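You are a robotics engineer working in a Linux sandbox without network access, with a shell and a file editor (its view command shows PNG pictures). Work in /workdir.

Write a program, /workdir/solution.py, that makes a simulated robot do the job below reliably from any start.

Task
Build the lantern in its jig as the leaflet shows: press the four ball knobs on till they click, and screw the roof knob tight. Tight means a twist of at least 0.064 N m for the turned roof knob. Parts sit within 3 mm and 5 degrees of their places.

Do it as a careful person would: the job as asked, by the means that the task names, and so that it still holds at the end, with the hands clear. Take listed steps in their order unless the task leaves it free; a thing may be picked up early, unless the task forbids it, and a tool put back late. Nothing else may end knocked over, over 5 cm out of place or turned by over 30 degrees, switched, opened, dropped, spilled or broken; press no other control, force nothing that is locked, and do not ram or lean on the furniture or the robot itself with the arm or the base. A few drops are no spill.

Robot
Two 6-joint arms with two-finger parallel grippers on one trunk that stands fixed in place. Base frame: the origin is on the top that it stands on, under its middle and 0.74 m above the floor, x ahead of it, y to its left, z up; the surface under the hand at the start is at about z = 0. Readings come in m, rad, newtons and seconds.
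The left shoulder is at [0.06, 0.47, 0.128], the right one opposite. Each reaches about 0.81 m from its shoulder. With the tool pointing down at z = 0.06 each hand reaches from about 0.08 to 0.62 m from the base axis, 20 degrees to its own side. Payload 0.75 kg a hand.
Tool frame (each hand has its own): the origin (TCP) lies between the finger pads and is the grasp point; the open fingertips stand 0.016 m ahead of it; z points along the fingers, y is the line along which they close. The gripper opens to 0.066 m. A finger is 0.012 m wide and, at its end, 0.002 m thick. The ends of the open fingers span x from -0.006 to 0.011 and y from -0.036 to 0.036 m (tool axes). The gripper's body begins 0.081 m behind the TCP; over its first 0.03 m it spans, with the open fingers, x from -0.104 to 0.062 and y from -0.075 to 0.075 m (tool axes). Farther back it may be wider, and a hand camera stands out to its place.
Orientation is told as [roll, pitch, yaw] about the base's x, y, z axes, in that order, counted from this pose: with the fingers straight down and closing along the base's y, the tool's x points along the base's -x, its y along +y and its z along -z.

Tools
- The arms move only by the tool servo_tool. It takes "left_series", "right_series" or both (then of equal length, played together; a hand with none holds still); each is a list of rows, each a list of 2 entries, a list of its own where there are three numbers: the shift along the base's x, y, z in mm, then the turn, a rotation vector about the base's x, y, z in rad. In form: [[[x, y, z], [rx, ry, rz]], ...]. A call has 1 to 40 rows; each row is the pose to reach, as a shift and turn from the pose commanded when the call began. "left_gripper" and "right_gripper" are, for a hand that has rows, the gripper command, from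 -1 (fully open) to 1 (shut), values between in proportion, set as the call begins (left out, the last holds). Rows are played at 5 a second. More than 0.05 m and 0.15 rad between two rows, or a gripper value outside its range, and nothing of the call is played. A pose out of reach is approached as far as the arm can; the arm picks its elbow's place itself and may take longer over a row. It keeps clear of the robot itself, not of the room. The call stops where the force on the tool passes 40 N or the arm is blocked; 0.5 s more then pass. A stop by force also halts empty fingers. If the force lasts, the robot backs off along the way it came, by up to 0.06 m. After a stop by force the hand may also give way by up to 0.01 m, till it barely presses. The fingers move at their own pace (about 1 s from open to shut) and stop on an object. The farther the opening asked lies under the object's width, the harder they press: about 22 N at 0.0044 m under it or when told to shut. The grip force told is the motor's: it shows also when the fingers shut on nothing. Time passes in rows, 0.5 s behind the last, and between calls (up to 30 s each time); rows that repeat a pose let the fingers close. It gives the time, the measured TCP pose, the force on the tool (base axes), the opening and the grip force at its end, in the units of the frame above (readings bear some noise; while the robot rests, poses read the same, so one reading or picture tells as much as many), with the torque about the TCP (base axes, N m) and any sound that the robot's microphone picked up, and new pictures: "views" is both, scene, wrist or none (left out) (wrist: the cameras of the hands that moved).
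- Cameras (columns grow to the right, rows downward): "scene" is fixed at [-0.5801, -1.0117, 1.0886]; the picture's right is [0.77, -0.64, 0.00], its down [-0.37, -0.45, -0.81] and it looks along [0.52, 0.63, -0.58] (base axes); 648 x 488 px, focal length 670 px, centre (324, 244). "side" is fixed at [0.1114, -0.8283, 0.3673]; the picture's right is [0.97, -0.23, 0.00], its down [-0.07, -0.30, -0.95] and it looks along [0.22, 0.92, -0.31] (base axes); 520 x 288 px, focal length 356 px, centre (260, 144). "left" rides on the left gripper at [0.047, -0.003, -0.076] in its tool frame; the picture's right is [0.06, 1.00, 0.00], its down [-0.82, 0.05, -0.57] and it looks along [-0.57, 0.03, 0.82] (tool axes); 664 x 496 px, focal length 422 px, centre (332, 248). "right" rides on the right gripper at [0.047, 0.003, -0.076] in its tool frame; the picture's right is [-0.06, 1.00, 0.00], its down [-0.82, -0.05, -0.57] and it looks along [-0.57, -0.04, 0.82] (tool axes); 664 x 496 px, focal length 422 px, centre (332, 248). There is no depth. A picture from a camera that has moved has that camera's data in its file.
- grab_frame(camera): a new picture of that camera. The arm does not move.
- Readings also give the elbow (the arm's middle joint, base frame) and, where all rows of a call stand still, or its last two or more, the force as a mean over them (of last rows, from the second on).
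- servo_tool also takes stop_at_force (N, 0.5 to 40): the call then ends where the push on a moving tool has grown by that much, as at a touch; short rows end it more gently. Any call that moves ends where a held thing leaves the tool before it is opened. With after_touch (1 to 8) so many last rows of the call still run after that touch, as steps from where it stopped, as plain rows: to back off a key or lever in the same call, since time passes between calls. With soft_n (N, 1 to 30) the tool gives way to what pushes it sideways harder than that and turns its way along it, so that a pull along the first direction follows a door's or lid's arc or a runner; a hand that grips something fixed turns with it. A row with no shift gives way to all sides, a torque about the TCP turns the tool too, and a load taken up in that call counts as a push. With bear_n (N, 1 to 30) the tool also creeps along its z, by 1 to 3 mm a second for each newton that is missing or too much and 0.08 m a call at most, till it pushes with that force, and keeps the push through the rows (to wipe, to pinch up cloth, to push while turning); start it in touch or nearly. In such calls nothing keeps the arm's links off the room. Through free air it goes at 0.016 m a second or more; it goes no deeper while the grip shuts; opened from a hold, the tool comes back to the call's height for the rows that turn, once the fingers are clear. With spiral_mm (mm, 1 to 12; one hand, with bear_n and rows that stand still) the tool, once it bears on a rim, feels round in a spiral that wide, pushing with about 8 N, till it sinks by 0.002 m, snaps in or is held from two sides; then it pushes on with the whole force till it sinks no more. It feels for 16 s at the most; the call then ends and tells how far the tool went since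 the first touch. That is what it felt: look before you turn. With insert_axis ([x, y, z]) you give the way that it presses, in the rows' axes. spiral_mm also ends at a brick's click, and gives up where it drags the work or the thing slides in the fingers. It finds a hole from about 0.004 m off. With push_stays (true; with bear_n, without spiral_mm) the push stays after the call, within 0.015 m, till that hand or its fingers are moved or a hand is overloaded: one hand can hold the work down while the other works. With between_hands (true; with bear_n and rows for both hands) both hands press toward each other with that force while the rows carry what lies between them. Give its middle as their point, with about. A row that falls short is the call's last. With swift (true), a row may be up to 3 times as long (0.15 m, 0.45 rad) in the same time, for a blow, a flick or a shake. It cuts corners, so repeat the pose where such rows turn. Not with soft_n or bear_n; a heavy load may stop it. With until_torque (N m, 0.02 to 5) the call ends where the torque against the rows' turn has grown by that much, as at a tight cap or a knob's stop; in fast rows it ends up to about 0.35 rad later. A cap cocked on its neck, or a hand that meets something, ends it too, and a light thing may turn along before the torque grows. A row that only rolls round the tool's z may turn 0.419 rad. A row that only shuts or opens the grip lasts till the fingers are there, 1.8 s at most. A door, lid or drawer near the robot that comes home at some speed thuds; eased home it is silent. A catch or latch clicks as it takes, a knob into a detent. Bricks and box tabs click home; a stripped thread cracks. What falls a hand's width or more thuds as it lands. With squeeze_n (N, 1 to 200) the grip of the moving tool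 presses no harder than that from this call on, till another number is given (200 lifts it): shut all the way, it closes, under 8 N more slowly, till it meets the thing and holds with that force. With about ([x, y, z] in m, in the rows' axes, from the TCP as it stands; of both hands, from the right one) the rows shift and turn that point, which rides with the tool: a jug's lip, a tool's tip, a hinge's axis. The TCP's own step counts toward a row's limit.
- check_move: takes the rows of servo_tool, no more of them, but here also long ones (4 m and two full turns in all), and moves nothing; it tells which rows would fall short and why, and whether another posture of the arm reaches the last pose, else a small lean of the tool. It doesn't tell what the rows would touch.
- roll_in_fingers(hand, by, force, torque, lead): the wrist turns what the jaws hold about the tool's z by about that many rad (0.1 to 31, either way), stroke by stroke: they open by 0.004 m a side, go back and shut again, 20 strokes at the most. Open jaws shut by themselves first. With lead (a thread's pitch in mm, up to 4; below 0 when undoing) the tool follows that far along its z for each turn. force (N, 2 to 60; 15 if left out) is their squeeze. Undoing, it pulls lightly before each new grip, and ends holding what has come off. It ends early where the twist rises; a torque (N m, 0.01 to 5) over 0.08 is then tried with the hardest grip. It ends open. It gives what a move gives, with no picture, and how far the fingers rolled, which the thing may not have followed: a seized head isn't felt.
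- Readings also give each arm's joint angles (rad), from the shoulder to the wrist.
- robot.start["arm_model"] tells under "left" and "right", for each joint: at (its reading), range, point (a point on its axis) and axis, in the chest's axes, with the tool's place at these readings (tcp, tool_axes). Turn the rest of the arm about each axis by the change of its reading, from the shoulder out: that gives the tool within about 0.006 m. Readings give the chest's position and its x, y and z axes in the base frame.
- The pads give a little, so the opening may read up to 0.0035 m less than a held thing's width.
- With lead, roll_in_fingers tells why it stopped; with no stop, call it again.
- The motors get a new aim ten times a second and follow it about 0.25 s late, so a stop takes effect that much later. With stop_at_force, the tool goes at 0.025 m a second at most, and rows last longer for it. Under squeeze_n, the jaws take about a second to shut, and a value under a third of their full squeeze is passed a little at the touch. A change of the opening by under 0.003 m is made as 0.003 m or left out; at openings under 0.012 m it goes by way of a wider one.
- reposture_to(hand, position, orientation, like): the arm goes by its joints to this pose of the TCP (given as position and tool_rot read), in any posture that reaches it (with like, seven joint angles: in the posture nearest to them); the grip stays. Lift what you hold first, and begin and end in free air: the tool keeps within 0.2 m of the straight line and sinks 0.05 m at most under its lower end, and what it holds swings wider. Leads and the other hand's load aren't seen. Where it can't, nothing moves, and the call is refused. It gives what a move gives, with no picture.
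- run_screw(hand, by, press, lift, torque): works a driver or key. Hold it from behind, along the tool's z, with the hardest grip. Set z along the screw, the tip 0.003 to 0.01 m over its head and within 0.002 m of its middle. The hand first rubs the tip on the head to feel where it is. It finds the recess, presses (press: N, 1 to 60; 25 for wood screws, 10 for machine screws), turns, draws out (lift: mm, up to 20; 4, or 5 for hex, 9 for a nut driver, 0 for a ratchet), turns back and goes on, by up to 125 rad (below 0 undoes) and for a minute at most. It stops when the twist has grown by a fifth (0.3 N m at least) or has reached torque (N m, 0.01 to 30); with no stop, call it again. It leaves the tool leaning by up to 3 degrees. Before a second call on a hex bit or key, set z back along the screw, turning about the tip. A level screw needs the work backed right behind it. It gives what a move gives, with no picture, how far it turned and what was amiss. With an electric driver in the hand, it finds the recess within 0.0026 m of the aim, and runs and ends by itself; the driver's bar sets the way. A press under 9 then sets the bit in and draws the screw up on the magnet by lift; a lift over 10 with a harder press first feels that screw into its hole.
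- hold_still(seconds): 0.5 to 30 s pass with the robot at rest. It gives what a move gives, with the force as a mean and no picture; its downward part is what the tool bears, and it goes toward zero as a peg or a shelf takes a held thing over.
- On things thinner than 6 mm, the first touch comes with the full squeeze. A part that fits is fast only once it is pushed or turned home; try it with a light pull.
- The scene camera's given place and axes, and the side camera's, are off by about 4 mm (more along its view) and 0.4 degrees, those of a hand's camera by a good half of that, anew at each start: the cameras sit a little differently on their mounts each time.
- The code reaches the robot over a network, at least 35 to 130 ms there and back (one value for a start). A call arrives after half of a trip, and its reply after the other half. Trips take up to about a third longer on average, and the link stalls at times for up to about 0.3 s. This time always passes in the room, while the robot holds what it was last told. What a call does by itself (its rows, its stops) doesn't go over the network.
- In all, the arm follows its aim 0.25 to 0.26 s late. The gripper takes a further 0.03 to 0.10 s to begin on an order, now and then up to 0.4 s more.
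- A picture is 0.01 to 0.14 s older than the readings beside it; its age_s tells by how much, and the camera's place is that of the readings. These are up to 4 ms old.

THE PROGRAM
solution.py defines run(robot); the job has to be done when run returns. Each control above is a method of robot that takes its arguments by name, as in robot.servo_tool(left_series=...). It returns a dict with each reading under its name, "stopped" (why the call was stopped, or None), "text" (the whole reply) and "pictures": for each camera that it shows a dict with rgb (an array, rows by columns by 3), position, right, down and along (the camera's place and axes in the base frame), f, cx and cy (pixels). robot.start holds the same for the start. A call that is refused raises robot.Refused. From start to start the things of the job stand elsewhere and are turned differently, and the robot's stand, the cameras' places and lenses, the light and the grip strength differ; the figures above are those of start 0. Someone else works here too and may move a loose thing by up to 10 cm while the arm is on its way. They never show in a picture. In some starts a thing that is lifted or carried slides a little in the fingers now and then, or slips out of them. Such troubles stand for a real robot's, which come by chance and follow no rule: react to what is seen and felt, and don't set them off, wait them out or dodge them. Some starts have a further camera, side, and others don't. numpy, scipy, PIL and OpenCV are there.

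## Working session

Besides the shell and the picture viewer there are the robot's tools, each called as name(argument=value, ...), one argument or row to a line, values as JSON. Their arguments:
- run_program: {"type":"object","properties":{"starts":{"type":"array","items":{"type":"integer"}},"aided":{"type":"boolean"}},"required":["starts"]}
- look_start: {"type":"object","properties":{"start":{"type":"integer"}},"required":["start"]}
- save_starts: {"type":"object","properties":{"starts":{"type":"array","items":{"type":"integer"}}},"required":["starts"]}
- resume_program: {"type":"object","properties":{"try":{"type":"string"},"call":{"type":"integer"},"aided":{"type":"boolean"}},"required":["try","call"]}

Start 0 reads:
clock: 0.0
left_position: [0.3602, 0.2107, 0.2174]
left_tool_rot: [0.01, 0.011, -0.003]
left_wrist_force: [0.5, 0.9, -0.5]
left_moment: [-0.02, 0.0, 0.03]
left_grip_width: 0.066
left_grip_force: 0.0
left_joint angles: [0.712, 0.136, 0.0, 1.433, 0.0, 1.588, 0.709]
left_elbow: [0.1361, 0.405, 0.417]
right_position: [0.3416, -0.0861, 0.2168]
right_tool_rot: [-0.01, 0.007, 0.005]
right_wrist_force: [-1.1, -0.4, -0.4]
right_moment: [0.04, -0.01, 0.0]
right_grip_width: 0.066
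right_grip_force: 0.1
right_joint angles: [0.937, 0.442, 0.0, 0.986, 0.0, 1.726, 0.932]
right_elbow: [0.1678, -0.3231, 0.374]
chest position: [0.0, 0.0001, 0.1281]
chest axes: [[1.0, 0.0, 0.0], [0.0, 1.0, 0.0], [0.0, 0.0, 1.0]]
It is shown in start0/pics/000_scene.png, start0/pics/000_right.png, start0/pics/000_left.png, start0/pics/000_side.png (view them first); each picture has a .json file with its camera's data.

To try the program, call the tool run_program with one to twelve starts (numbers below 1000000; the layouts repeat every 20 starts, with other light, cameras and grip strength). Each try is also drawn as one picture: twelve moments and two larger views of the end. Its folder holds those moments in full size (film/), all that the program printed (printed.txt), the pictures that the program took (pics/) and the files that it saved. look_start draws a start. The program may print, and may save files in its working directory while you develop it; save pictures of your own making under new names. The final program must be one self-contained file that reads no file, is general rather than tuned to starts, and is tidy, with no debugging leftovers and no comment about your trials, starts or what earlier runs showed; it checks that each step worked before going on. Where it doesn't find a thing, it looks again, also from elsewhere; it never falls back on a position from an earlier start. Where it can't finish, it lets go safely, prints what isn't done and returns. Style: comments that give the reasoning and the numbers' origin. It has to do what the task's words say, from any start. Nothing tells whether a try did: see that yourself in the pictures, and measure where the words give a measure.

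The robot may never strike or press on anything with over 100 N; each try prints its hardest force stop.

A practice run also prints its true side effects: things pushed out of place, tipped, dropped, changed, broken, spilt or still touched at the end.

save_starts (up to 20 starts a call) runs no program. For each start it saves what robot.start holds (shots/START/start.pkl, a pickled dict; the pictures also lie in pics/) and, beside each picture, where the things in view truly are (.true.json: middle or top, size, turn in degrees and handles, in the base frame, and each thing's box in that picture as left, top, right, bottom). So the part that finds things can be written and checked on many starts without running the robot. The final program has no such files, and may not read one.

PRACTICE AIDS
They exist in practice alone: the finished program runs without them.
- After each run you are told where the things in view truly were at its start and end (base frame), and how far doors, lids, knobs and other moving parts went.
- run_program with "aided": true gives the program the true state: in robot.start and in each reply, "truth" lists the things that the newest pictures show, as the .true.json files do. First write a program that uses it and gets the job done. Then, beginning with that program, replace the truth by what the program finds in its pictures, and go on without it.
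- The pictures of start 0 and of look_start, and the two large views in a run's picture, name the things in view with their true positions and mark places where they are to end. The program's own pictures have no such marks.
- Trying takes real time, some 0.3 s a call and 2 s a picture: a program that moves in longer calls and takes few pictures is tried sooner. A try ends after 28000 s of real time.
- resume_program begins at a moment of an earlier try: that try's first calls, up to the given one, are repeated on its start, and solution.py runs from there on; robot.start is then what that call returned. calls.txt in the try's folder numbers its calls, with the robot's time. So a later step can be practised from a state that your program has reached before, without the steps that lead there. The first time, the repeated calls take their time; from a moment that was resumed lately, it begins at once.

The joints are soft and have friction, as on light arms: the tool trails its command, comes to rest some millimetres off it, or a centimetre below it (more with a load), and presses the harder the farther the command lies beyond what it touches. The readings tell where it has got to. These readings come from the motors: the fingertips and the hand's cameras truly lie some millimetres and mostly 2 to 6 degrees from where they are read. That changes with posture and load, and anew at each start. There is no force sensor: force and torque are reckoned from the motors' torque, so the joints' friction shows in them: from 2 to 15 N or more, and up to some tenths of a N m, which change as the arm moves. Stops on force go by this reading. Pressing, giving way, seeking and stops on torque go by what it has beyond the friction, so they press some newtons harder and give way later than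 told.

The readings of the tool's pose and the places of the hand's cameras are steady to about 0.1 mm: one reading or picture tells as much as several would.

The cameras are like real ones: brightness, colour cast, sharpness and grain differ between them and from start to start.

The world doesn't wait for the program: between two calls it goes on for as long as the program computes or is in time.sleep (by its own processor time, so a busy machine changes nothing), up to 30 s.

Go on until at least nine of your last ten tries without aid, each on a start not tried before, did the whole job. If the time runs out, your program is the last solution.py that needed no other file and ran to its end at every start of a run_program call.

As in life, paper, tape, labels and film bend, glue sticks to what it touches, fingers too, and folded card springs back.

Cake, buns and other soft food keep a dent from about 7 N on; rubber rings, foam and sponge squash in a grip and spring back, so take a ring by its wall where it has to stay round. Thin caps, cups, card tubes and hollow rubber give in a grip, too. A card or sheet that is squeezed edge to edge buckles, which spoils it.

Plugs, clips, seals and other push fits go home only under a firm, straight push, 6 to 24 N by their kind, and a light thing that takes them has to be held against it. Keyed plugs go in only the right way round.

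```bash
cd /workdir; ls -laR . | head -60; cat start0/pics/*.json; nproc; free -g; python3 -c "import cv2, scipy, numpy; print(cv2.__version__, scipy.__version__, numpy.__version__)"; pip list 2>/dev/null
```

```text
.:
total 16
drwxr-xr-x  4 agent agent 4096 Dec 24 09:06 .
drwxr-xr-x 22 root  root  4096 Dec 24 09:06 ..
drwxr-xr-x  2 agent agent 4096 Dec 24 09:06 pics
drwxr-xr-x  3 agent agent 4096 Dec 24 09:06 start0

./pics:
total 8
drwxr-xr-x 2 agent agent 4096 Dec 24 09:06 .
drwxr-xr-x 4 agent agent 4096 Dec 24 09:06 ..

./start0:
total 12
drwxr-xr-x 3 agent agent 4096 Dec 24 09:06 .
drwxr-xr-x 4 agent agent 4096 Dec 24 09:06 ..
drwxr-xr-x 2 agent agent 4096 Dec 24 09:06 pics

./start0/pics:
total 1548
drwxr-xr-x 2 agent agent   4096 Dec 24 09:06 .
drwxr-xr-x 3 agent agent   4096 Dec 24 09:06 ..
-rw-r--r-- 1 agent agent    198 Jan  1  1970 000_left.json
-rw-r--r-- 1 agent agent 391671 Jan  1  1970 000_left.png
-rw-r--r-- 1 agent agent    201 Jan  1  1970 000_right.json
-rw-r--r-- 1 agent agent 463121 Jan  1  1970 000_right.png
-rw-r--r-- 1 agent agent    200 Jan  1  1970 000_scene.json
-rw-r--r-- 1 agent agent 473437 Jan  1  1970 000_scene.png
-rw-r--r-- 1 agent agent    199 Jan  1  1970 000_side.json
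-rw-r--r-- 1 agent agent 221899 Jan  1  1970 000_side.png
{"position": [0.3148, 0.2064, 0.2931], "right": [-0.0559, 0.9983, 0.0109], "down": [0.8229, 0.0399, 0.5667], "along": [0.5654, 0.0406, -0.8238], "f": 421.7, "cx": 332.0, "cy": 248.0, "age_s": 0.033}{"position": [0.2952, -0.0824, 0.2932], "right": [0.0562, 0.9983, -0.0117], "down": [0.8208, -0.0395, 0.5697], "along": [0.5684, -0.0416, -0.8218], "f": 421.7, "cx": 332.0, "cy": 248.0, "age_s": 0.045}{"position": [-0.5801, -1.0117, 1.0886], "right": [0.7691, -0.6391, 0.0], "down": [-0.3705, -0.4459, -0.8148], "along": [0.5207, 0.6267, -0.5798], "f": 670.4, "cx": 324.0, "cy": 244.0, "age_s": 0.031}{"position": [0.1114, -0.8283, 0.3673], "right": [0.9735, -0.2285, 0.0], "down": [-0.0716, -0.3048, -0.9497], "along": [0.2171, 0.9246, -0.3131], "f": 355.5, "cx": 260.0, "cy": 144.0, "age_s": 0.025}2
               total        used        free      shared  buff/cache   available
Mem:               3           0           3           0           0           3
Swap:              0           0           0
4.12.0 1.16.1 2.3.5
```

View /workdir/start0/pics/000_scene.png

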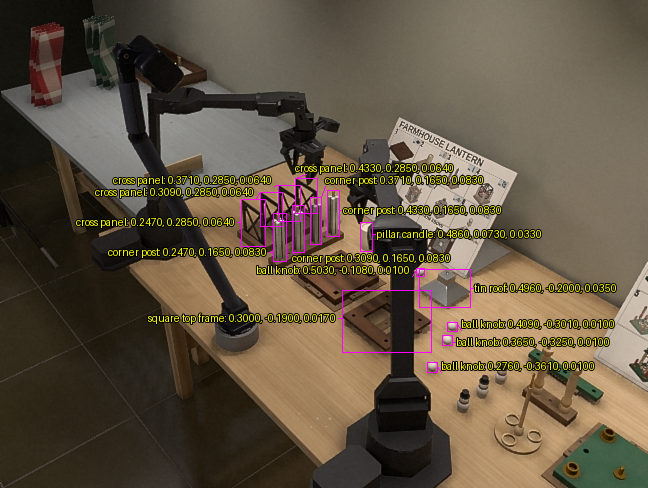

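View /workdir/start0/pics/000_right.png

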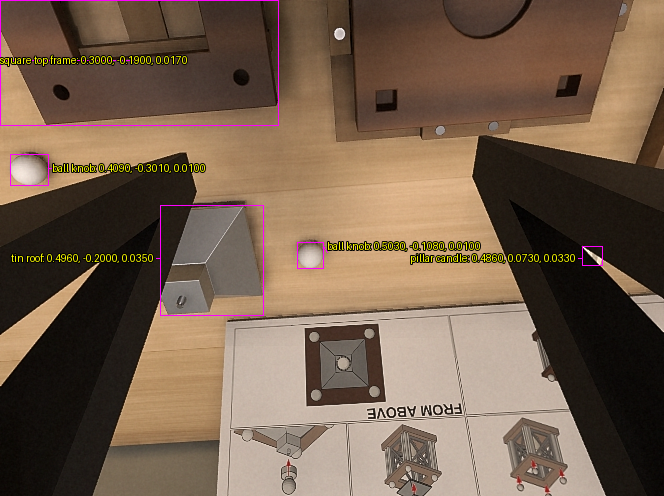

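View /workdir/start0/pics/000_left.png

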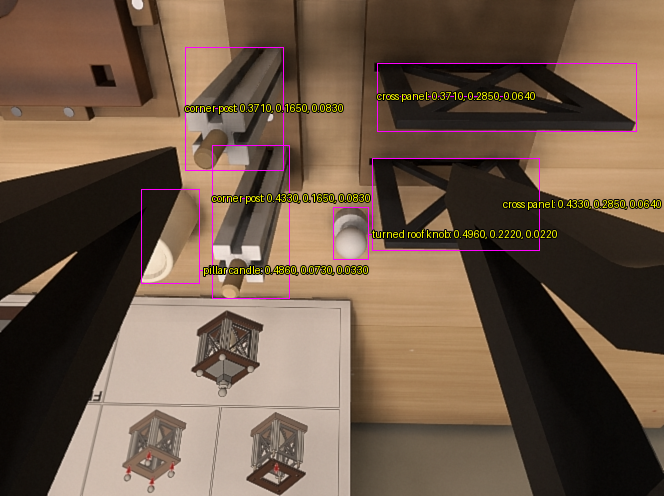

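View /workdir/start0/pics/000_side.png

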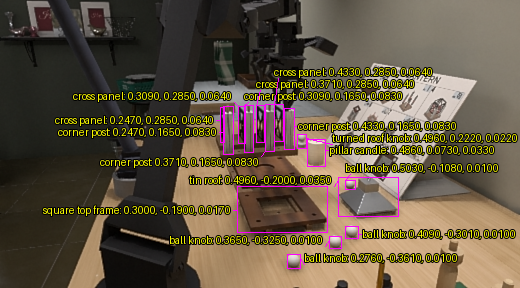

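save_starts(
  starts=[0,1,2,3,4,5,6,7,8,9,10,11,12,13,14,15,16,17,18,19],
)

```text
shots/0: start.pkl, pics/000_scene.true.json, pics/000_right.true.json, pics/000_left.true.json, pics/000_side.true.json
shots/1: start.pkl, pics/000_scene.true.json, pics/000_right.true.json, pics/000_left.true.json, pics/000_side.true.json
shots/2: start.pkl, pics/000_scene.true.json, pics/000_right.true.json, pics/000_left.true.json, pics/000_side.true.json
shots/3: start.pkl, pics/000_scene.true.json, pics/000_right.true.json, pics/000_left.true.json, pics/000_side.true.json
shots/4: start.pkl, pics/000_scene.true.json, pics/000_right.true.json, pics/000_left.true.json, pics/000_side.true.json
shots/5: start.pkl, pics/000_scene.true.json, pics/000_right.true.json, pics/000_left.true.json, pics/000_side.true.json
shots/6: start.pkl, pics/000_scene.true.json, pics/000_right.true.json, pics/000_left.true.json, pics/000_side.true.json
shots/7: start.pkl, pics/000_scene.true.json, pics/000_right.true.json, pics/000_left.true.json, pics/000_side.true.json
shots/8: start.pkl, pics/000_scene.true.json, pics/000_right.true.json, pics/000_left.true.json, pics/000_side.true.json
shots/9: start.pkl, pics/000_scene.true.json, pics/000_right.true.json, pics/000_left.true.json, pics/000_side.true.json
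shots/10: start.pkl, pics/000_scene.true.json, pics/000_right.true.json, pics/000_left.true.json, pics/000_side.true.json
shots/11: start.pkl, pics/000_scene.true.json, pics/000_right.true.json, pics/000_left.true.json, pics/000_side.true.json
shots/12: start.pkl, pics/000_scene.true.json, pics/000_right.true.json, pics/000_left.true.json, pics/000_side.true.json
shots/13: start.pkl, pics/000_scene.true.json, pics/000_right.true.json, pics/000_left.true.json, pics/000_side.true.json
shots/14: start.pkl, pics/000_scene.true.json, pics/000_right.true.json, pics/000_left.true.json, pics/000_side.true.json
shots/15: start.pkl, pics/000_scene.true.json, pics/000_right.true.json, pics/000_left.true.json, pics/000_side.true.json
shots/16: start.pkl, pics/000_scene.true.json, pics/000_right.true.json, pics/000_left.true.json, pics/000_side.true.json
shots/17: start.pkl, pics/000_scene.true.json, pics/000_right.true.json, pics/000_left.true.json, pics/000_side.true.json
shots/18: start.pkl, pics/000_scene.true.json, pics/000_right.true.json, pics/000_left.true.json, pics/000_side.true.json
shots/19: start.pkl, pics/000_scene.true.json, pics/000_right.true.json, pics/000_left.true.json, pics/000_side.true.json
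```

```bash
cd /workdir; ls -R shots/0; cat shots/0/pics/000_scene.true.json; echo; cat shots/0/pics/000_left.true.json; python3 -c "
import pickle
d=pickle.load(open('shots/0/start.pkl','rb'))
for k,v in d.items():
    if k=='pictures':
        for c,p in v.items(): print(c,{a:(b if a!='rgb' else b.shape) for a,b in p.items()})
    else: print(k,':',v)
"
```

```text
shots/0:
pics
start.pkl

shots/0/pics:
000_left.json
000_left.png
000_left.true.json
000_right.json
000_right.png
000_right.true.json
000_scene.json
000_scene.png
000_scene.true.json
000_side.json
000_side.png
000_side.true.json
{"time_s": 0.0, "things": [{"name": "corner post", "centre": [0.247, 0.165, 0.083], "size": [0.022, 0.022, 0.154], "yaw": -90.0, "tilt": 0, "foot_top_z": [0.006, 0.16], "box": [273, 213, 286, 261]}, {"name": "cross panel", "centre": [0.247, 0.285, 0.064], "size": [0.099, 0.004, 0.118], "yaw": -90.0, "tilt": 0, "foot_top_z": [0.005, 0.123], "box": [241, 199, 265, 246]}, {"name": "corner post", "centre": [0.309, 0.165, 0.083], "size": [0.022, 0.022, 0.154], "yaw": -90.0, "tilt": 0, "foot_top_z": [0.006, 0.16], "box": [292, 205, 304, 252]}, {"name": "cross panel", "centre": [0.309, 0.285, 0.064], "size": [0.099, 0.004, 0.118], "yaw": -90.0, "tilt": 0, "foot_top_z": [0.005, 0.123], "box": [260, 192, 282, 226]}, {"name": "corner post", "centre": [0.371, 0.165, 0.083], "size": [0.022, 0.022, 0.154], "yaw": -90.0, "tilt": 0, "foot_top_z": [0.006, 0.16], "box": [310, 197, 321, 244]}, {"name": "cross panel", "centre": [0.371, 0.285, 0.064], "size": [0.099, 0.004, 0.118], "yaw": -90.0, "tilt": 0, "foot_top_z": [0.005, 0.123], "box": [278, 185, 300, 221]}, {"name": "corner post", "centre": [0.433, 0.165, 0.083], "size": [0.022, 0.022, 0.154], "yaw": -90.0, "tilt": 0, "foot_top_z": [0.006, 0.16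], "box": [327, 190, 339, 236]}, {"name": "cross panel", "centre": [0.433, 0.285, 0.064], "size": [0.099, 0.004, 0.118], "yaw": -90.0, "tilt": 0, "foot_top_z": [0.005, 0.123], "box": [295, 178, 317, 213]}, {"name": "pillar candle", "centre": [0.486, 0.073, 0.033], "size": [0.048, 0.048, 0.066], "yaw": -160.0, "tilt": 0, "foot_top_z": [0.0, 0.066], "box": [360, 222, 372, 251]}, {"name": "square top frame", "centre": [0.3, -0.19, 0.017], "size": [0.15, 0.15, 0.01], "yaw": -90.0, "tilt": 0, "foot_top_z": [0.012, 0.022], "box": [342, 290, 431, 352]}, {"name": "tin roof", "centre": [0.496, -0.2, 0.035], "size": [0.092, 0.092, 0.069], "yaw": 89.0, "tilt": 0, "foot_top_z": [0.0, 0.069], "box": [419, 269, 470, 307]}, {"name": "ball knob", "centre": [0.409, -0.301, 0.01], "size": [0.022, 0.022, 0.02], "yaw": -145.0, "tilt": 0, "foot_top_z": [0.0, 0.02], "box": [447, 322, 457, 331]}, {"name": "ball knob", "centre": [0.365, -0.325, 0.01], "size": [0.022, 0.022, 0.02], "yaw": 97.0, "tilt": 0, "foot_top_z": [0.0, 0.02], "box": [442, 335, 452, 345]}, {"name": "ball knob", "centre": [0.503, -0.108, 0.01], "size": [0.022, 0.022, 0.02], "yaw": -66.0, "tilt": 0, "foot_top_z": [0.0, 0.02], "box": [416, 268, 424, 276]}, {"name": "ball knob", "centre": [0.276, -0.361, 0.01], "size": [0.022, 0.022, 0.02], "yaw": -119.0, "tilt": 0, "foot_top_z": [0.0, 0.02], "box": [427, 362, 437, 372]}, {"name": "turned roof knob", "centre": [0.496, 0.222, 0.022], "size": [0.028, 0.028, 0.043], "yaw": 144.0, "tilt": 0, "foot_top_z": [0.0, 0.043]}]}
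{"time_s": 0.0, "things": [{"name": "corner post", "centre": [0.247, 0.165, 0.083], "size": [0.022, 0.022, 0.154], "yaw": -90.0, "tilt": 0, "foot_top_z": [0.006, 0.16]}, {"name": "cross panel", "centre": [0.247, 0.285, 0.064], "size": [0.099, 0.004, 0.118], "yaw": -90.0, "tilt": 0, "foot_top_z": [0.005, 0.123]}, {"name": "corner post", "centre": [0.309, 0.165, 0.083], "size": [0.022, 0.022, 0.154], "yaw": -90.0, "tilt": 0, "foot_top_z": [0.006, 0.16]}, {"name": "cross panel", "centre": [0.309, 0.285, 0.064], "size": [0.099, 0.004, 0.118], "yaw": -90.0, "tilt": 0, "foot_top_z": [0.005, 0.123]}, {"name": "corner post", "centre": [0.371, 0.165, 0.083], "size": [0.022, 0.022, 0.154], "yaw": -90.0, "tilt": 0, "foot_top_z": [0.006, 0.16], "box": [185, 47, 283, 170]}, {"name": "cross panel", "centre": [0.371, 0.285, 0.064], "size": [0.099, 0.004, 0.118], "yaw": -90.0, "tilt": 0, "foot_top_z": [0.005, 0.123], "box": [377, 63, 636, 131]}, {"name": "corner post", "centre": [0.433, 0.165, 0.083], "size": [0.022, 0.022, 0.154], "yaw": -90.0, "tilt": 0, "foot_top_z": [0.006, 0.16], "box": [212, 145, 289, 298]}, {"name": "cross panel", "centre": [0.433, 0.285, 0.064], "size": [0.099, 0.004, 0.118], "yaw": -90.0, "tilt": 0, "foot_top_z": [0.005, 0.123], "box": [372, 158, 539, 250]}, {"name": "pillar candle", "centre": [0.486, 0.073, 0.033], "size": [0.048, 0.048, 0.066], "yaw": -160.0, "tilt": 0, "foot_top_z": [0.0, 0.066], "box": [141, 189, 199, 283]}, {"name": "square top frame", "centre": [0.3, -0.19, 0.017], "size": [0.15, 0.15, 0.01], "yaw": -90.0, "tilt": 0, "foot_top_z": [0.012, 0.022]}, {"name": "tin roof", "centre": [0.496, -0.2, 0.035], "size": [0.092, 0.092, 0.069], "yaw": 89.0, "tilt": 0, "foot_top_z": [0.0, 0.069]}, {"name": "ball knob", "centre": [0.409, -0.301, 0.01], "size":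 [0.022, 0.022, 0.02], "yaw": -145.0, "tilt": 0, "foot_top_z": [0.0, 0.02]}, {"name": "ball knob", "centre": [0.365, -0.325, 0.01], "size": [0.022, 0.022, 0.02], "yaw": 97.0, "tilt": 0, "foot_top_z": [0.0, 0.02]}, {"name": "ball knob", "centre": [0.503, -0.108, 0.01], "size": [0.022, 0.022, 0.02], "yaw": -66.0, "tilt": 0, "foot_top_z": [0.0, 0.02]}, {"name": "ball knob", "centre": [0.276, -0.361, 0.01], "size": [0.022, 0.022, 0.02], "yaw": -119.0, "tilt": 0, "foot_top_z": [0.0, 0.02]}, {"name": "turned roof knob", "centre": [0.496, 0.222, 0.022], "size": [0.028, 0.028, 0.043], "yaw": 144.0, "tilt": 0, "foot_top_z": [0.0, 0.043], "box": [333, 207, 368, 259]}]}stopped : None
text : clock: 0.0
left_position: [0.3602, 0.2107, 0.2174]
left_tool_rot: [0.01, 0.011, -0.003]
left_wrist_force: [0.5, 0.9, -0.5]
left_moment: [-0.02, 0.0, 0.03]
left_grip_width: 0.066
left_grip_force: 0.0
left_joint angles: [0.712, 0.136, 0.0, 1.433, 0.0, 1.588, 0.709]
left_elbow: [0.1361, 0.405, 0.417]
right_position: [0.3416, -0.0861, 0.2168]
right_tool_rot: [-0.01, 0.007, 0.005]
right_wrist_force: [-1.1, -0.4, -0.4]
right_moment: [0.04, -0.01, 0.0]
right_grip_width: 0.066
right_grip_force: 0.1
right_joint angles: [0.937, 0.442, 0.0, 0.986, 0.0, 1.726, 0.932]
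right_elbow: [0.1678, -0.3231, 0.374]
chest position: [0.0, 0.0001, 0.1281]
chest axes: [[1.0, 0.0, 0.0], [0.0, 1.0, 0.0], [0.0, 0.0, 1.0]]
clock : 0.0
left_position : [0.3602, 0.2107, 0.2174]
left_tool_rot : [0.01, 0.011, -0.003]
left_wrist_force : [0.5, 0.9, -0.5]
left_moment : [-0.02, 0.0, 0.03]
left_grip_width : 0.066
left_grip_force : 0.0
left_joint angles : [0.712, 0.136, 0.0, 1.433, 0.0, 1.588, 0.709]
left_elbow : [0.1361, 0.405, 0.417]
right_position : [0.3416, -0.0861, 0.2168]
right_tool_rot : [-0.01, 0.007, 0.005]
right_wrist_force : [-1.1, -0.4, -0.4]
right_moment : [0.04, -0.01, 0.0]
right_grip_width : 0.066
right_grip_force : 0.1
right_joint angles : [0.937, 0.442, 0.0, 0.986, 0.0, 1.726, 0.932]
right_elbow : [0.1678, -0.3231, 0.374]
chest position : [0.0, 0.0001, 0.1281]
chest axes : [[1.0, 0.0, 0.0], [0.0, 1.0, 0.0], [0.0, 0.0, 1.0]]
scene {'position': array([-0.5801, -1.0117,  1.0886]), 'right': array([ 0.7691, -0.6391,  0.    ]), 'down': array([-0.3705, -0.4459, -0.8148]), 'along': array([ 0.5207,  0.6267, -0.5798]), 'f': 670.4, 'cx': 324.0, 'cy': 244.0, 'age_s': 0.031, 'rgb': (488, 648, 3)}
right {'position': array([ 0.2952, -0.0824,  0.2932]), 'right': array([ 0.0562,  0.9983, -0.0117]), 'down': array([ 0.8208, -0.0395,  0.5697]), 'along': array([ 0.5684, -0.0416, -0.8218]), 'f': 421.7, 'cx': 332.0, 'cy': 248.0, 'age_s': 0.045, 'rgb': (496, 664, 3)}
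left {'position': array([0.3148, 0.2064, 0.2931]), 'right': array([-0.0559,  0.9983,  0.0109]), 'down': array([0.8229, 0.0399, 0.5667]), 'along': array([ 0.5654,  0.0406, -0.8238]), 'f': 421.7, 'cx': 332.0, 'cy': 248.0, 'age_s': 0.033, 'rgb': (496, 664, 3)}
side {'position': array([ 0.1114, -0.8283,  0.3673]), 'right': array([ 0.9735, -0.2285,  0.    ]), 'down': array([-0.0716, -0.3048, -0.9497]), 'along': array([ 0.2171,  0.9246, -0.3131]), 'f': 355.5, 'cx': 260.0, 'cy': 144.0, 'age_s': 0.025, 'rgb': (288, 520, 3)}
arm_model : {'left': {'at': [0.71244, 0.13701, 0.0, 1.43292, -0.00087, 1.58755, 0.70843], 'range': [[-3.05433, 3.05433], [-1.81514, 1.22173], [0.0, 0.0], [0.03491, 3.10669], [-3.05433, 3.05433], [-1.8326, 2.19911], [-3.05433, 3.05433]], 'point': [[0.06, 0.47, -0.048], [0.06, 0.47, 0.0], [0.06, 0.47, 0.0], [0.1356, 0.4047, 0.2891], [0.287, 0.2739, 0.2893], [0.3627, 0.2085, 0.2893], [0.3615, 0.2097, 0.1846]], 'axis': [[0.0, 0.0, -1.0], [0.6537, 0.7567, 0.0], [0.0, 0.0, 0.0], [0.6537, 0.7567, 0.0], [-0.7567, 0.6537, -0.0008], [0.6537, 0.7567, 0.0008], [0.0115, -0.011, 0.9999]], 'slides': [False, False, False, False, False, False, False], 'tcp': [0.3604, 0.2107, 0.0896], 'tool_axes': [[-0.9999, 0.0033, 0.0107], [0.0034, 0.9999, 0.011], [-0.0107, 0.011, -0.9999]]}, 'right': {'at': [0.93811, 0.44157, 0.0, 0.98663, 0.0, 1.72665, 0.9327], 'range': [[-3.05433, 3.05433], [-1.81514, 1.22173], [0.0, 0.0], [0.03491, 3.10669], [-3.05433, 3.05433], [-1.8326, 2.19911], [-3.05433, 3.05433]], 'point': [[0.06, -0.47, -0.048], [0.06, -0.47, 0.0], [0.06, -0.47, 0.0], [0.1677, -0.3232, 0.2458], [0.2847, -0.1635, 0.2742], [0.3433, -0.0837, 0.2884], [0.3424, -0.0848, 0.1837]], 'axis': [[0.0, 0.0, 1.0], [-0.8064, 0.5913, 0.0], [0.0, 0.0, 0.0], [-0.8064, 0.5913, 0.0], [0.5853, 0.7982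, 0.1421], [-0.8064, 0.5914, -0.0001], [-0.0078, -0.0107, -0.9999]], 'slides': [False, False, False, False, False, False, False], 'tcp': [0.3418, -0.0859, 0.0887], 'tool_axes': [[-1.0, -0.0045, 0.007], [-0.0045, 0.9999, -0.0107], [-0.007, -0.0107, -0.9999]]}}
```

```bash
cd /workdir; python3 -c "
import json,pickle
for s in range(20):
    T=json.load(open(f'shots/{s}/pics/000_scene.true.json'))['things']
    d=pickle.load(open(f'shots/{s}/start.pkl','rb'))
    print('==',s,d['left_position'],d['right_position'],d['chest position'],list(d['pictures']), [p['f'] for p in d['pictures'].values()], d['pictures']['scene']['position'])
    for t in T: print('   ',t['name'],t['centre'],t['size'],t['yaw'],t['tilt'],t['foot_top_z'])
" | head -150
```

```text
== 0 [0.3602, 0.2107, 0.2174] [0.3416, -0.0861, 0.2168] [0.0, 0.0001, 0.1281] ['scene', 'right', 'left', 'side'] [670.4, 421.7, 421.7, 355.5] [-0.5801 -1.0117  1.0886]
    corner post [0.247, 0.165, 0.083] [0.022, 0.022, 0.154] -90.0 0 [0.006, 0.16]
    cross panel [0.247, 0.285, 0.064] [0.099, 0.004, 0.118] -90.0 0 [0.005, 0.123]
    corner post [0.309, 0.165, 0.083] [0.022, 0.022, 0.154] -90.0 0 [0.006, 0.16]
    cross panel [0.309, 0.285, 0.064] [0.099, 0.004, 0.118] -90.0 0 [0.005, 0.123]
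    corner post [0.371, 0.165, 0.083] [0.022, 0.022, 0.154] -90.0 0 [0.006, 0.16]
    cross panel [0.371, 0.285, 0.064] [0.099, 0.004, 0.118] -90.0 0 [0.005, 0.123]
    corner post [0.433, 0.165, 0.083] [0.022, 0.022, 0.154] -90.0 0 [0.006, 0.16]
    cross panel [0.433, 0.285, 0.064] [0.099, 0.004, 0.118] -90.0 0 [0.005, 0.123]
    pillar candle [0.486, 0.073, 0.033] [0.048, 0.048, 0.066] -160.0 0 [0.0, 0.066]
    square top frame [0.3, -0.19, 0.017] [0.15, 0.15, 0.01] -90.0 0 [0.012, 0.022]
    tin roof [0.496, -0.2, 0.035] [0.092, 0.092, 0.069] 89.0 0 [0.0, 0.069]
    ball knob [0.409, -0.301, 0.01] [0.022, 0.022, 0.02] -145.0 0 [0.0, 0.02]
    ball knob [0.365, -0.325, 0.01] [0.022, 0.022, 0.02] 97.0 0 [0.0, 0.02]
    ball knob [0.503, -0.108, 0.01] [0.022, 0.022, 0.02] -66.0 0 [0.0, 0.02]
    ball knob [0.276, -0.361, 0.01] [0.022, 0.022, 0.02] -119.0 0 [0.0, 0.02]
    turned roof knob [0.496, 0.222, 0.022] [0.028, 0.028, 0.043] 144.0 0 [0.0, 0.043]
== 1 [0.2878, 0.2048, 0.2963] [0.2777, -0.0792, 0.2569] [-0.0002, -0.0, 0.1279] ['scene', 'right', 'left', 'side'] [469.1, 421.7, 421.7, 395.6] [ 0.6487 -0.597   0.7286]
    corner post [0.247, 0.165, 0.083] [0.022, 0.022, 0.154] -90.0 0 [0.006, 0.16]
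    cross panel [0.247, 0.285, 0.064] [0.099, 0.004, 0.118] -90.0 0 [0.005, 0.123]
    corner post [0.309, 0.165, 0.083] [0.022, 0.022, 0.154] -90.0 0 [0.006, 0.16]
    cross panel [0.309, 0.285, 0.064] [0.099, 0.004, 0.118] -90.0 0 [0.005, 0.123]
    corner post [0.371, 0.165, 0.083] [0.022, 0.022, 0.154] -90.0 0 [0.006, 0.16]
    cross panel [0.371, 0.285, 0.064] [0.099, 0.004, 0.118] -90.0 0 [0.005, 0.123]
    corner post [0.433, 0.165, 0.083] [0.022, 0.022, 0.154] -90.0 0 [0.006, 0.16]
    cross panel [0.433, 0.285, 0.064] [0.099, 0.004, 0.118] -90.0 0 [0.005, 0.123]
    pillar candle [0.449, -0.138, 0.033] [0.048, 0.048, 0.066] 87.0 0 [0.0, 0.066]
    square top frame [0.3, -0.19, 0.017] [0.15, 0.15, 0.01] -90.0 0 [0.012, 0.022]
    tin roof [0.576, -0.295, 0.035] [0.092, 0.092, 0.069] 27.0 0 [0.0, 0.069]
    ball knob [0.178, -0.058, 0.01] [0.022, 0.022, 0.02] 52.0 0 [0.0, 0.02]
    ball knob [0.443, -0.054, 0.01] [0.022, 0.022, 0.02] -5.0 0 [0.0, 0.02]
    ball knob [0.422, -0.25, 0.01] [0.022, 0.022, 0.02] -19.0 0 [0.0, 0.02]
    ball knob [0.161, -0.22, 0.01] [0.022, 0.022, 0.02] 74.0 0 [0.0, 0.02]
    turned roof knob [0.122, 0.013, 0.022] [0.028, 0.028, 0.043] -73.0 0 [0.0, 0.043]
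== 2 [0.3472, 0.2966, 0.2446] [0.3486, -0.0546, 0.2158] [-0.0001, -0.0, 0.128] ['scene', 'right', 'left', 'side'] [649.8, 421.7, 421.7, 395.6] [-0.0403  0.4713  0.8131]
    corner post [0.247, 0.165, 0.083] [0.022, 0.022, 0.154] -90.0 0 [0.006, 0.16]
    cross panel [0.247, 0.285, 0.064] [0.099, 0.004, 0.118] -90.0 0 [0.005, 0.123]
    corner post [0.309, 0.165, 0.083] [0.022, 0.022, 0.154] -90.0 0 [0.006, 0.16]
    cross panel [0.309, 0.285, 0.064] [0.099, 0.004, 0.118] -90.0 0 [0.005, 0.123]
    corner post [0.371, 0.165, 0.083] [0.022, 0.022, 0.154] -90.0 0 [0.006, 0.16]
    cross panel [0.371, 0.285, 0.064] [0.099, 0.004, 0.118] -90.0 0 [0.005, 0.123]
    corner post [0.433, 0.165, 0.083] [0.022, 0.022, 0.154] -90.0 0 [0.006, 0.16]
    cross panel [0.433, 0.285, 0.064] [0.099, 0.004, 0.118] -90.0 0 [0.005, 0.123]
    pillar candle [0.502, -0.079, 0.033] [0.048, 0.048, 0.066] -147.0 0 [0.0, 0.066]
    square top frame [0.3, -0.19, 0.017] [0.15, 0.15, 0.01] -90.0 0 [0.012, 0.022]
    tin roof [0.481, -0.262, 0.035] [0.092, 0.092, 0.069] 74.0 0 [0.0, 0.069]
    ball knob [0.337, -0.422, 0.01] [0.022, 0.022, 0.02] -8.0 0 [0.0, 0.02]
    ball knob [0.211, 0.033, 0.01] [0.022, 0.022, 0.02] 1.0 0 [0.0, 0.02]
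    ball knob [0.175, -0.314, 0.01] [0.022, 0.022, 0.02] 85.0 0 [0.0, 0.02]
    ball knob [0.096, -0.036, 0.01] [0.022, 0.022, 0.02] -155.0 0 [0.0, 0.02]
    turned roof knob [0.517, 0.066, 0.022] [0.028, 0.028, 0.043] 132.0 0 [0.0, 0.043]
== 3 [0.2911, 0.2009, 0.2689] [0.3518, -0.031, 0.2172] [-0.0001, -0.0, 0.1281] ['scene', 'right', 'left', 'side'] [670.4, 421.7, 421.7, 395.6] [-0.5234 -0.9191  1.3629]
    corner post [0.247, 0.215, 0.083] [0.022, 0.022, 0.154] -90.0 0 [0.006, 0.16]
    cross panel [0.247, 0.335, 0.064] [0.099, 0.004, 0.118] -90.0 0 [0.005, 0.123]
    corner post [0.309, 0.215, 0.083] [0.022, 0.022, 0.154] -90.0 0 [0.006, 0.16]
    cross panel [0.309, 0.335, 0.064] [0.099, 0.004, 0.118] -90.0 0 [0.005, 0.123]
    corner post [0.371, 0.215, 0.083] [0.022, 0.022, 0.154] -90.0 0 [0.006, 0.16]
    cross panel [0.371, 0.335, 0.064] [0.099, 0.004, 0.118] -90.0 0 [0.005, 0.123]
    corner post [0.433, 0.215, 0.083] [0.022, 0.022, 0.154] -90.0 0 [0.006, 0.16]
    cross panel [0.433, 0.335, 0.064] [0.099, 0.004, 0.118] -90.0 0 [0.005, 0.123]
    pillar candle [0.553, 0.396, 0.033] [0.048, 0.048, 0.066] 173.0 0 [0.0, 0.066]
    square top frame [0.3, -0.14, 0.017] [0.15, 0.15, 0.01] -90.0 0 [0.012, 0.022]
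    tin roof [0.442, -0.202, 0.035] [0.092, 0.092, 0.069] -176.0 0 [0.0, 0.069]
    ball knob [0.408, -0.285, 0.01] [0.022, 0.022, 0.02] 109.0 0 [0.0, 0.02]
    ball knob [0.145, -0.016, 0.01] [0.022, 0.022, 0.02] -25.0 0 [0.0, 0.02]
    ball knob [0.191, -0.176, 0.01] [0.022, 0.022, 0.02] -7.0 0 [0.0, 0.02]
    ball knob [0.119, -0.18, 0.01] [0.022, 0.022, 0.02] 116.0 0 [0.0, 0.02]
    turned roof knob [0.173, -0.082, 0.022] [0.028, 0.028, 0.043] 149.0 0 [0.0, 0.043]
== 4 [0.3386, 0.097, 0.2164] [0.3204, -0.1456, 0.217] [-0.0001, -0.0, 0.128] ['scene', 'right', 'left', 'side'] [670.4, 421.7, 421.7, 395.6] [-0.1572 -0.7258  1.1881]
    corner post [0.247, 0.115, 0.083] [0.022, 0.022, 0.154] -90.0 0 [0.006, 0.16]
    cross panel [0.247, 0.235, 0.064] [0.099, 0.004, 0.118] -90.0 0 [0.005, 0.123]
    corner post [0.309, 0.115, 0.083] [0.022, 0.022, 0.154] -90.0 0 [0.006, 0.16]
    cross panel [0.309, 0.235, 0.064] [0.099, 0.004, 0.118] -90.0 0 [0.005, 0.123]
    corner post [0.371, 0.115, 0.083] [0.022, 0.022, 0.154] -90.0 0 [0.006, 0.16]
    cross panel [0.371, 0.235, 0.064] [0.099, 0.004, 0.118] -90.0 0 [0.005, 0.123]
    corner post [0.433, 0.115, 0.083] [0.022, 0.022, 0.154] -90.0 0 [0.006, 0.16]
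    cross panel [0.433, 0.235, 0.064] [0.099, 0.004, 0.118] -90.0 0 [0.005, 0.123]
    pillar candle [0.384, 0.358, 0.033] [0.048, 0.048, 0.066] -44.0 0 [0.0, 0.066]
    square top frame [0.3, -0.24, 0.017] [0.15, 0.15, 0.01] -90.0 0 [0.012, 0.022]
    tin roof [0.473, -0.263, 0.035] [0.092, 0.092, 0.069] 136.0 0 [0.0, 0.069]
    ball knob [0.19, -0.467, 0.01] [0.022, 0.022, 0.02] 8.0 0 [0.0, 0.02]
    ball knob [0.18, -0.277, 0.01] [0.022, 0.022, 0.02] -139.0 0 [0.0, 0.02]
    ball knob [0.456, -0.391, 0.01] [0.022, 0.022, 0.02] -132.0 0 [0.0, 0.02]
    ball knob [0.243, -0.37, 0.01] [0.022, 0.022, 0.02] -96.0 0 [0.0, 0.02]
    turned roof knob [0.473, -0.1, 0.022] [0.028, 0.028, 0.043] -67.0 0 [0.0, 0.043]
== 5 [0.3444, 0.0742, 0.2161] [0.2929, -0.1981, 0.295] [0.0001, 0.0, 0.1282] ['scene', 'right', 'left', 'side'] [670.4, 421.7, 421.7, 395.6] [-0.2659 -0.6229  1.1807]
    corner post [0.197, 0.115, 0.083] [0.022, 0.022, 0.154] -90.0 0 [0.006, 0.16]
    cross panel [0.197, 0.235, 0.064] [0.099, 0.004, 0.118] -90.0 0 [0.005, 0.123]
    corner post [0.259, 0.115, 0.083] [0.022, 0.022, 0.154] -90.0 0 [0.006, 0.16]
    cross panel [0.259, 0.235, 0.064] [0.099, 0.004, 0.118] -90.0 0 [0.005, 0.123]
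    corner post [0.321, 0.115, 0.083] [0.022, 0.022, 0.154] -90.0 0 [0.006, 0.16]
    cross panel [0.321, 0.235, 0.064] [0.099, 0.004, 0.118] -90.0 0 [0.005, 0.123]
    corner post [0.383, 0.115, 0.083] [0.022, 0.022, 0.154] -90.0 0 [0.006, 0.16]
    cross panel [0.383, 0.235, 0.064] [0.099, 0.004, 0.118] -90.0 0 [0.005, 0.123]
    pillar candle [0.079, -0.056, 0.033] [0.048, 0.048, 0.066] -3.0 0 [0.0, 0.066]
    square top frame [0.25, -0.24, 0.017] [0.15, 0.15, 0.01] -90.0 0 [0.012, 0.022]
    tin roof [0.517, -0.341, 0.035] [0.092, 0.092, 0.069] 72.0 0 [0.0, 0.069]
    ball knob [0.13, -0.122, 0.01] [0.022, 0.022, 0.02] 39.0 0 [0.0, 0.02]
    ball knob [0.175, -0.367, 0.01] [0.022, 0.022, 0.02] -31.0 0 [0.0, 0.02]
    ball knob [0.446, -0.241, 0.01] [0.022, 0.022, 0.02] 123.0 0 [0.0, 0.02]
    ball knob [0.385, -0.202, 0.01] [0.022, 0.022, 0.02] 72.0 0 [0.0, 0.02]
    turned roof knob [0.439, -0.087, 0.022] [0.028, 0.028, 0.043] -15.0 0 [0.0, 0.043]
== 6 [0.3445, 0.41, 0.3167] [0.3959, -0.4709, 0.2037] [-0.0, 0.0, 0.128] ['scene', 'right', 'left', 'side'] [631.1, 421.7, 421.7, 395.6] [-0.209  -0.5048  0.886 ]
    corner post [0.197, 0.265, 0.083] [0.022, 0.022, 0.154] -90.0 0 [0.006, 0.16]
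    cross panel [0.197, 0.385, 0.064] [0.099, 0.004, 0.118] -90.0 0 [0.005, 0.123]
    corner post [0.259, 0.265, 0.083] [0.022, 0.022, 0.154] -90.0 0 [0.006, 0.16]
    cross panel [0.259, 0.385, 0.064] [0.099, 0.004, 0.118] -90.0 0 [0.005, 0.123]
    corner post [0.321, 0.265, 0.083] [0.022, 0.022, 0.154] -90.0 0 [0.006, 0.16]
    cross panel [0.321, 0.385, 0.064] [0.099, 0.004, 0.118] -90.0 0 [0.005, 0.123]
    corner post [0.383, 0.265, 0.083] [0.022, 0.022, 0.154] -90.0 0 [0.006, 0.16]
    cross panel [0.383, 0.385, 0.064] [0.099, 0.004, 0.118] -90.0 0 [0.005, 0.123]
    pillar candle [0.077, 0.15, 0.033] [0.048, 0.048, 0.066] 135.0 0 [0.0, 0.066]
    square top frame [0.25, -0.09, 0.017] [0.15, 0.15, 0.01] -90.0 0 [0.012, 0.022]
    tin roof [0.445, -0.095, 0.035] [0.092, 0.092, 0.069] -94.0 0 [0.0, 0.069]
    ball knob [0.307, -0.284, 0.01] [0.022, 0.022, 0.02] 69.0 0 [0.0, 0.02]
    ball knob [0.113, -0.153, 0.01] [0.022, 0.022, 0.02] 133.0 0 [0.0, 0.02]
    ball knob [0.504, 0.054, 0.01] [0.022, 0.022, 0.02] -3.0 0 [0.0, 0.02]
    ball knob [0.297, -0.222, 0.01] [0.022, 0.022, 0.02] 35.0 0 [0.0, 0.02]
    turned roof knob [0.425, 0.121, 0.022] [0.028, 0.028, 0.043] -42.0 0 [0.0, 0.043]
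== 7 [0.34, 0.0929, 0.2163] [0.2889, -0.2037, 0.3071] [0.0, -0.0, 0.1279] ['scene', 'right', 'left', 'side'] [670.4, 421.7, 421.7, 395.6] [0.6678 1.0085 0.9037]
    corner post [0.247, 0.165, 0.083] [0.022, 0.022, 0.154] -90.0 0 [0.006, 0.16]
    cross panel [0.247, 0.285, 0.064] [0.099, 0.004, 0.118] -90.0 0 [0.005, 0.123]
    corner post [0.309, 0.165, 0.083] [0.022, 0.022, 0.154] -90.0 0 [0.006, 0.16]
    cross panel [0.309, 0.285, 0.064] [0.099, 0.004, 0.118] -90.0 0 [0.005, 0.123]
    corner post [0.371, 0.165, 0.083] [0.022, 0.022, 0.154] -90.0 0 [0.006, 0.16]
    cross panel [0.371, 0.285, 0.064] [0.099, 0.004, 0.118] -90.0 0 [0.005, 0.123]
    corner post [0.433, 0.165, 0.083] [0.022, 0.022, 0.154] -90.0 0 [0.006, 0.16]
    cross panel [0.433, 0.285, 0.064] [0.099, 0.004, 0.118] -90.0 0 [0.005, 0.123]
    pillar candle [0.598, 0.333, 0.033] [0.048, 0.048, 0.066] -3.0 0 [0.0, 0.066]
    square top frame [0.3, -0.19, 0.017] [0.15, 0.15, 0.01] -90.0 0 [0.012, 0.022]
    tin roof [0.454, -0.159, 0.035] [0.092, 0.092, 0.069] -14.0 0 [0.0, 0.069]
    ball knob [0.504, -0.277, 0.01] [0.022, 0.022, 0.02] 75.0 0 [0.0, 0.02]
    ball knob [0.429, -0.391, 0.01] [0.022, 0.022, 0.02] 110.0 0 [0.0, 0.02]
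    ball knob [0.053, -0.322, 0.01] [0.022, 0.022, 0.02] -19.0 0 [0.0, 0.02]
    ball knob [0.289, -0.31, 0.01] [0.022, 0.022, 0.02] -66.0 0 [0.0, 0.02]
    turned roof knob [0.434, -0.333, 0.022] [0.028, 0.028, 0.043] 15.0 0 [0.0, 0.043]
== 8 [0.3463, 0.064, 0.2163] [0.3522, -0.2231, 0.2175] [-0.0001, -0.0, 0.1279] ['scene', 'right', 'left', 'side'] [670.4, 421.7, 421.7, 385.3] [-0.5312 -0.9503  1.2813]
    corner post [0.247, 0.115, 0.083] [0.022, 0.022, 0.154] -90.0 0 [0.006, 0.16]
    cross panel [0.247, 0.235, 0.064] [0.099, 0.004, 0.118] -90.0 0 [0.005, 0.123]
    corner post [0.309, 0.115, 0.083] [0.022, 0.022, 0.154] -90.0 0 [0.006, 0.16]
    cross panel [0.309, 0.235, 0.064] [0.099, 0.004, 0.118] -90.0 0 [0.005, 0.123]
    corner post [0.371, 0.115, 0.083] [0.022, 0.022, 0.154] -90.0 0 [0.006, 0.16]
    cross panel [0.371, 0.235, 0.064] [0.099, 0.004, 0.118] -90.0 0 [0.005, 0.123]
    corner post [0.433, 0.115, 0.083] [0.022, 0.022, 0.154] -90.0 0 [0.006, 0.16]
    cross panel [0.433, 0.235, 0.064] [0.099, 0.004, 0.118] -90.0 0 [0.005, 0.123]
    pillar candle [0.486, 0.023, 0.033] [0.048, 0.048, 0.066] 48.0 0 [0.0, 0.066]
    square top frame [0.3, -0.24, 0.017] [0.15, 0.15, 0.01] -90.0 0 [0.012, 0.022]
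    tin roof [0.471, -0.204, 0.035] [0.092, 0.092, 0.069] 96.0 0 [0.0, 0.069]
    ball knob [0.421, -0.289, 0.01] [0.022, 0.022, 0.02] 178.0 0 [0.0, 0.02]
    ball knob [0.296, -0.414, 0.01] [0.022, 0.022, 0.02] 156.0 0 [0.0, 0.02]Traceback (most recent call last):
  File "<string>", line 7, in <module>
    for t in T: print('   ',t['name'],t['centre'],t['size'],t['yaw'],t['tilt'],t['foot_top_z'])
                ~~~~~^^^^^^^^^^^^^^^^^^^^^^^^^^^^^^^^^^^^^^^^^^^^^^^^^^^^^^^^^^^^^^^^^^^^^^^^^^
BrokenPipeError: [Errno 32] Broken pipe
```

```bash
cd /workdir; mkdir -p v; python3 -c "
import cv2,numpy as np
for cam in ['scene','left','right']:
  for k in range(0,20,6):
    ims=[cv2.imread(f'shots/{s%20}/pics/000_{cam}.png') for s in range(k,k+6)]
    ims=[cv2.resize(i,(664,496)) for i in ims]
    cv2.imwrite(f'v/m_{cam}_{k}.jpg',np.vstack([np.hstack(ims[:3]),np.hstack(ims[3:])]))
"
```

```text
(no output)
```

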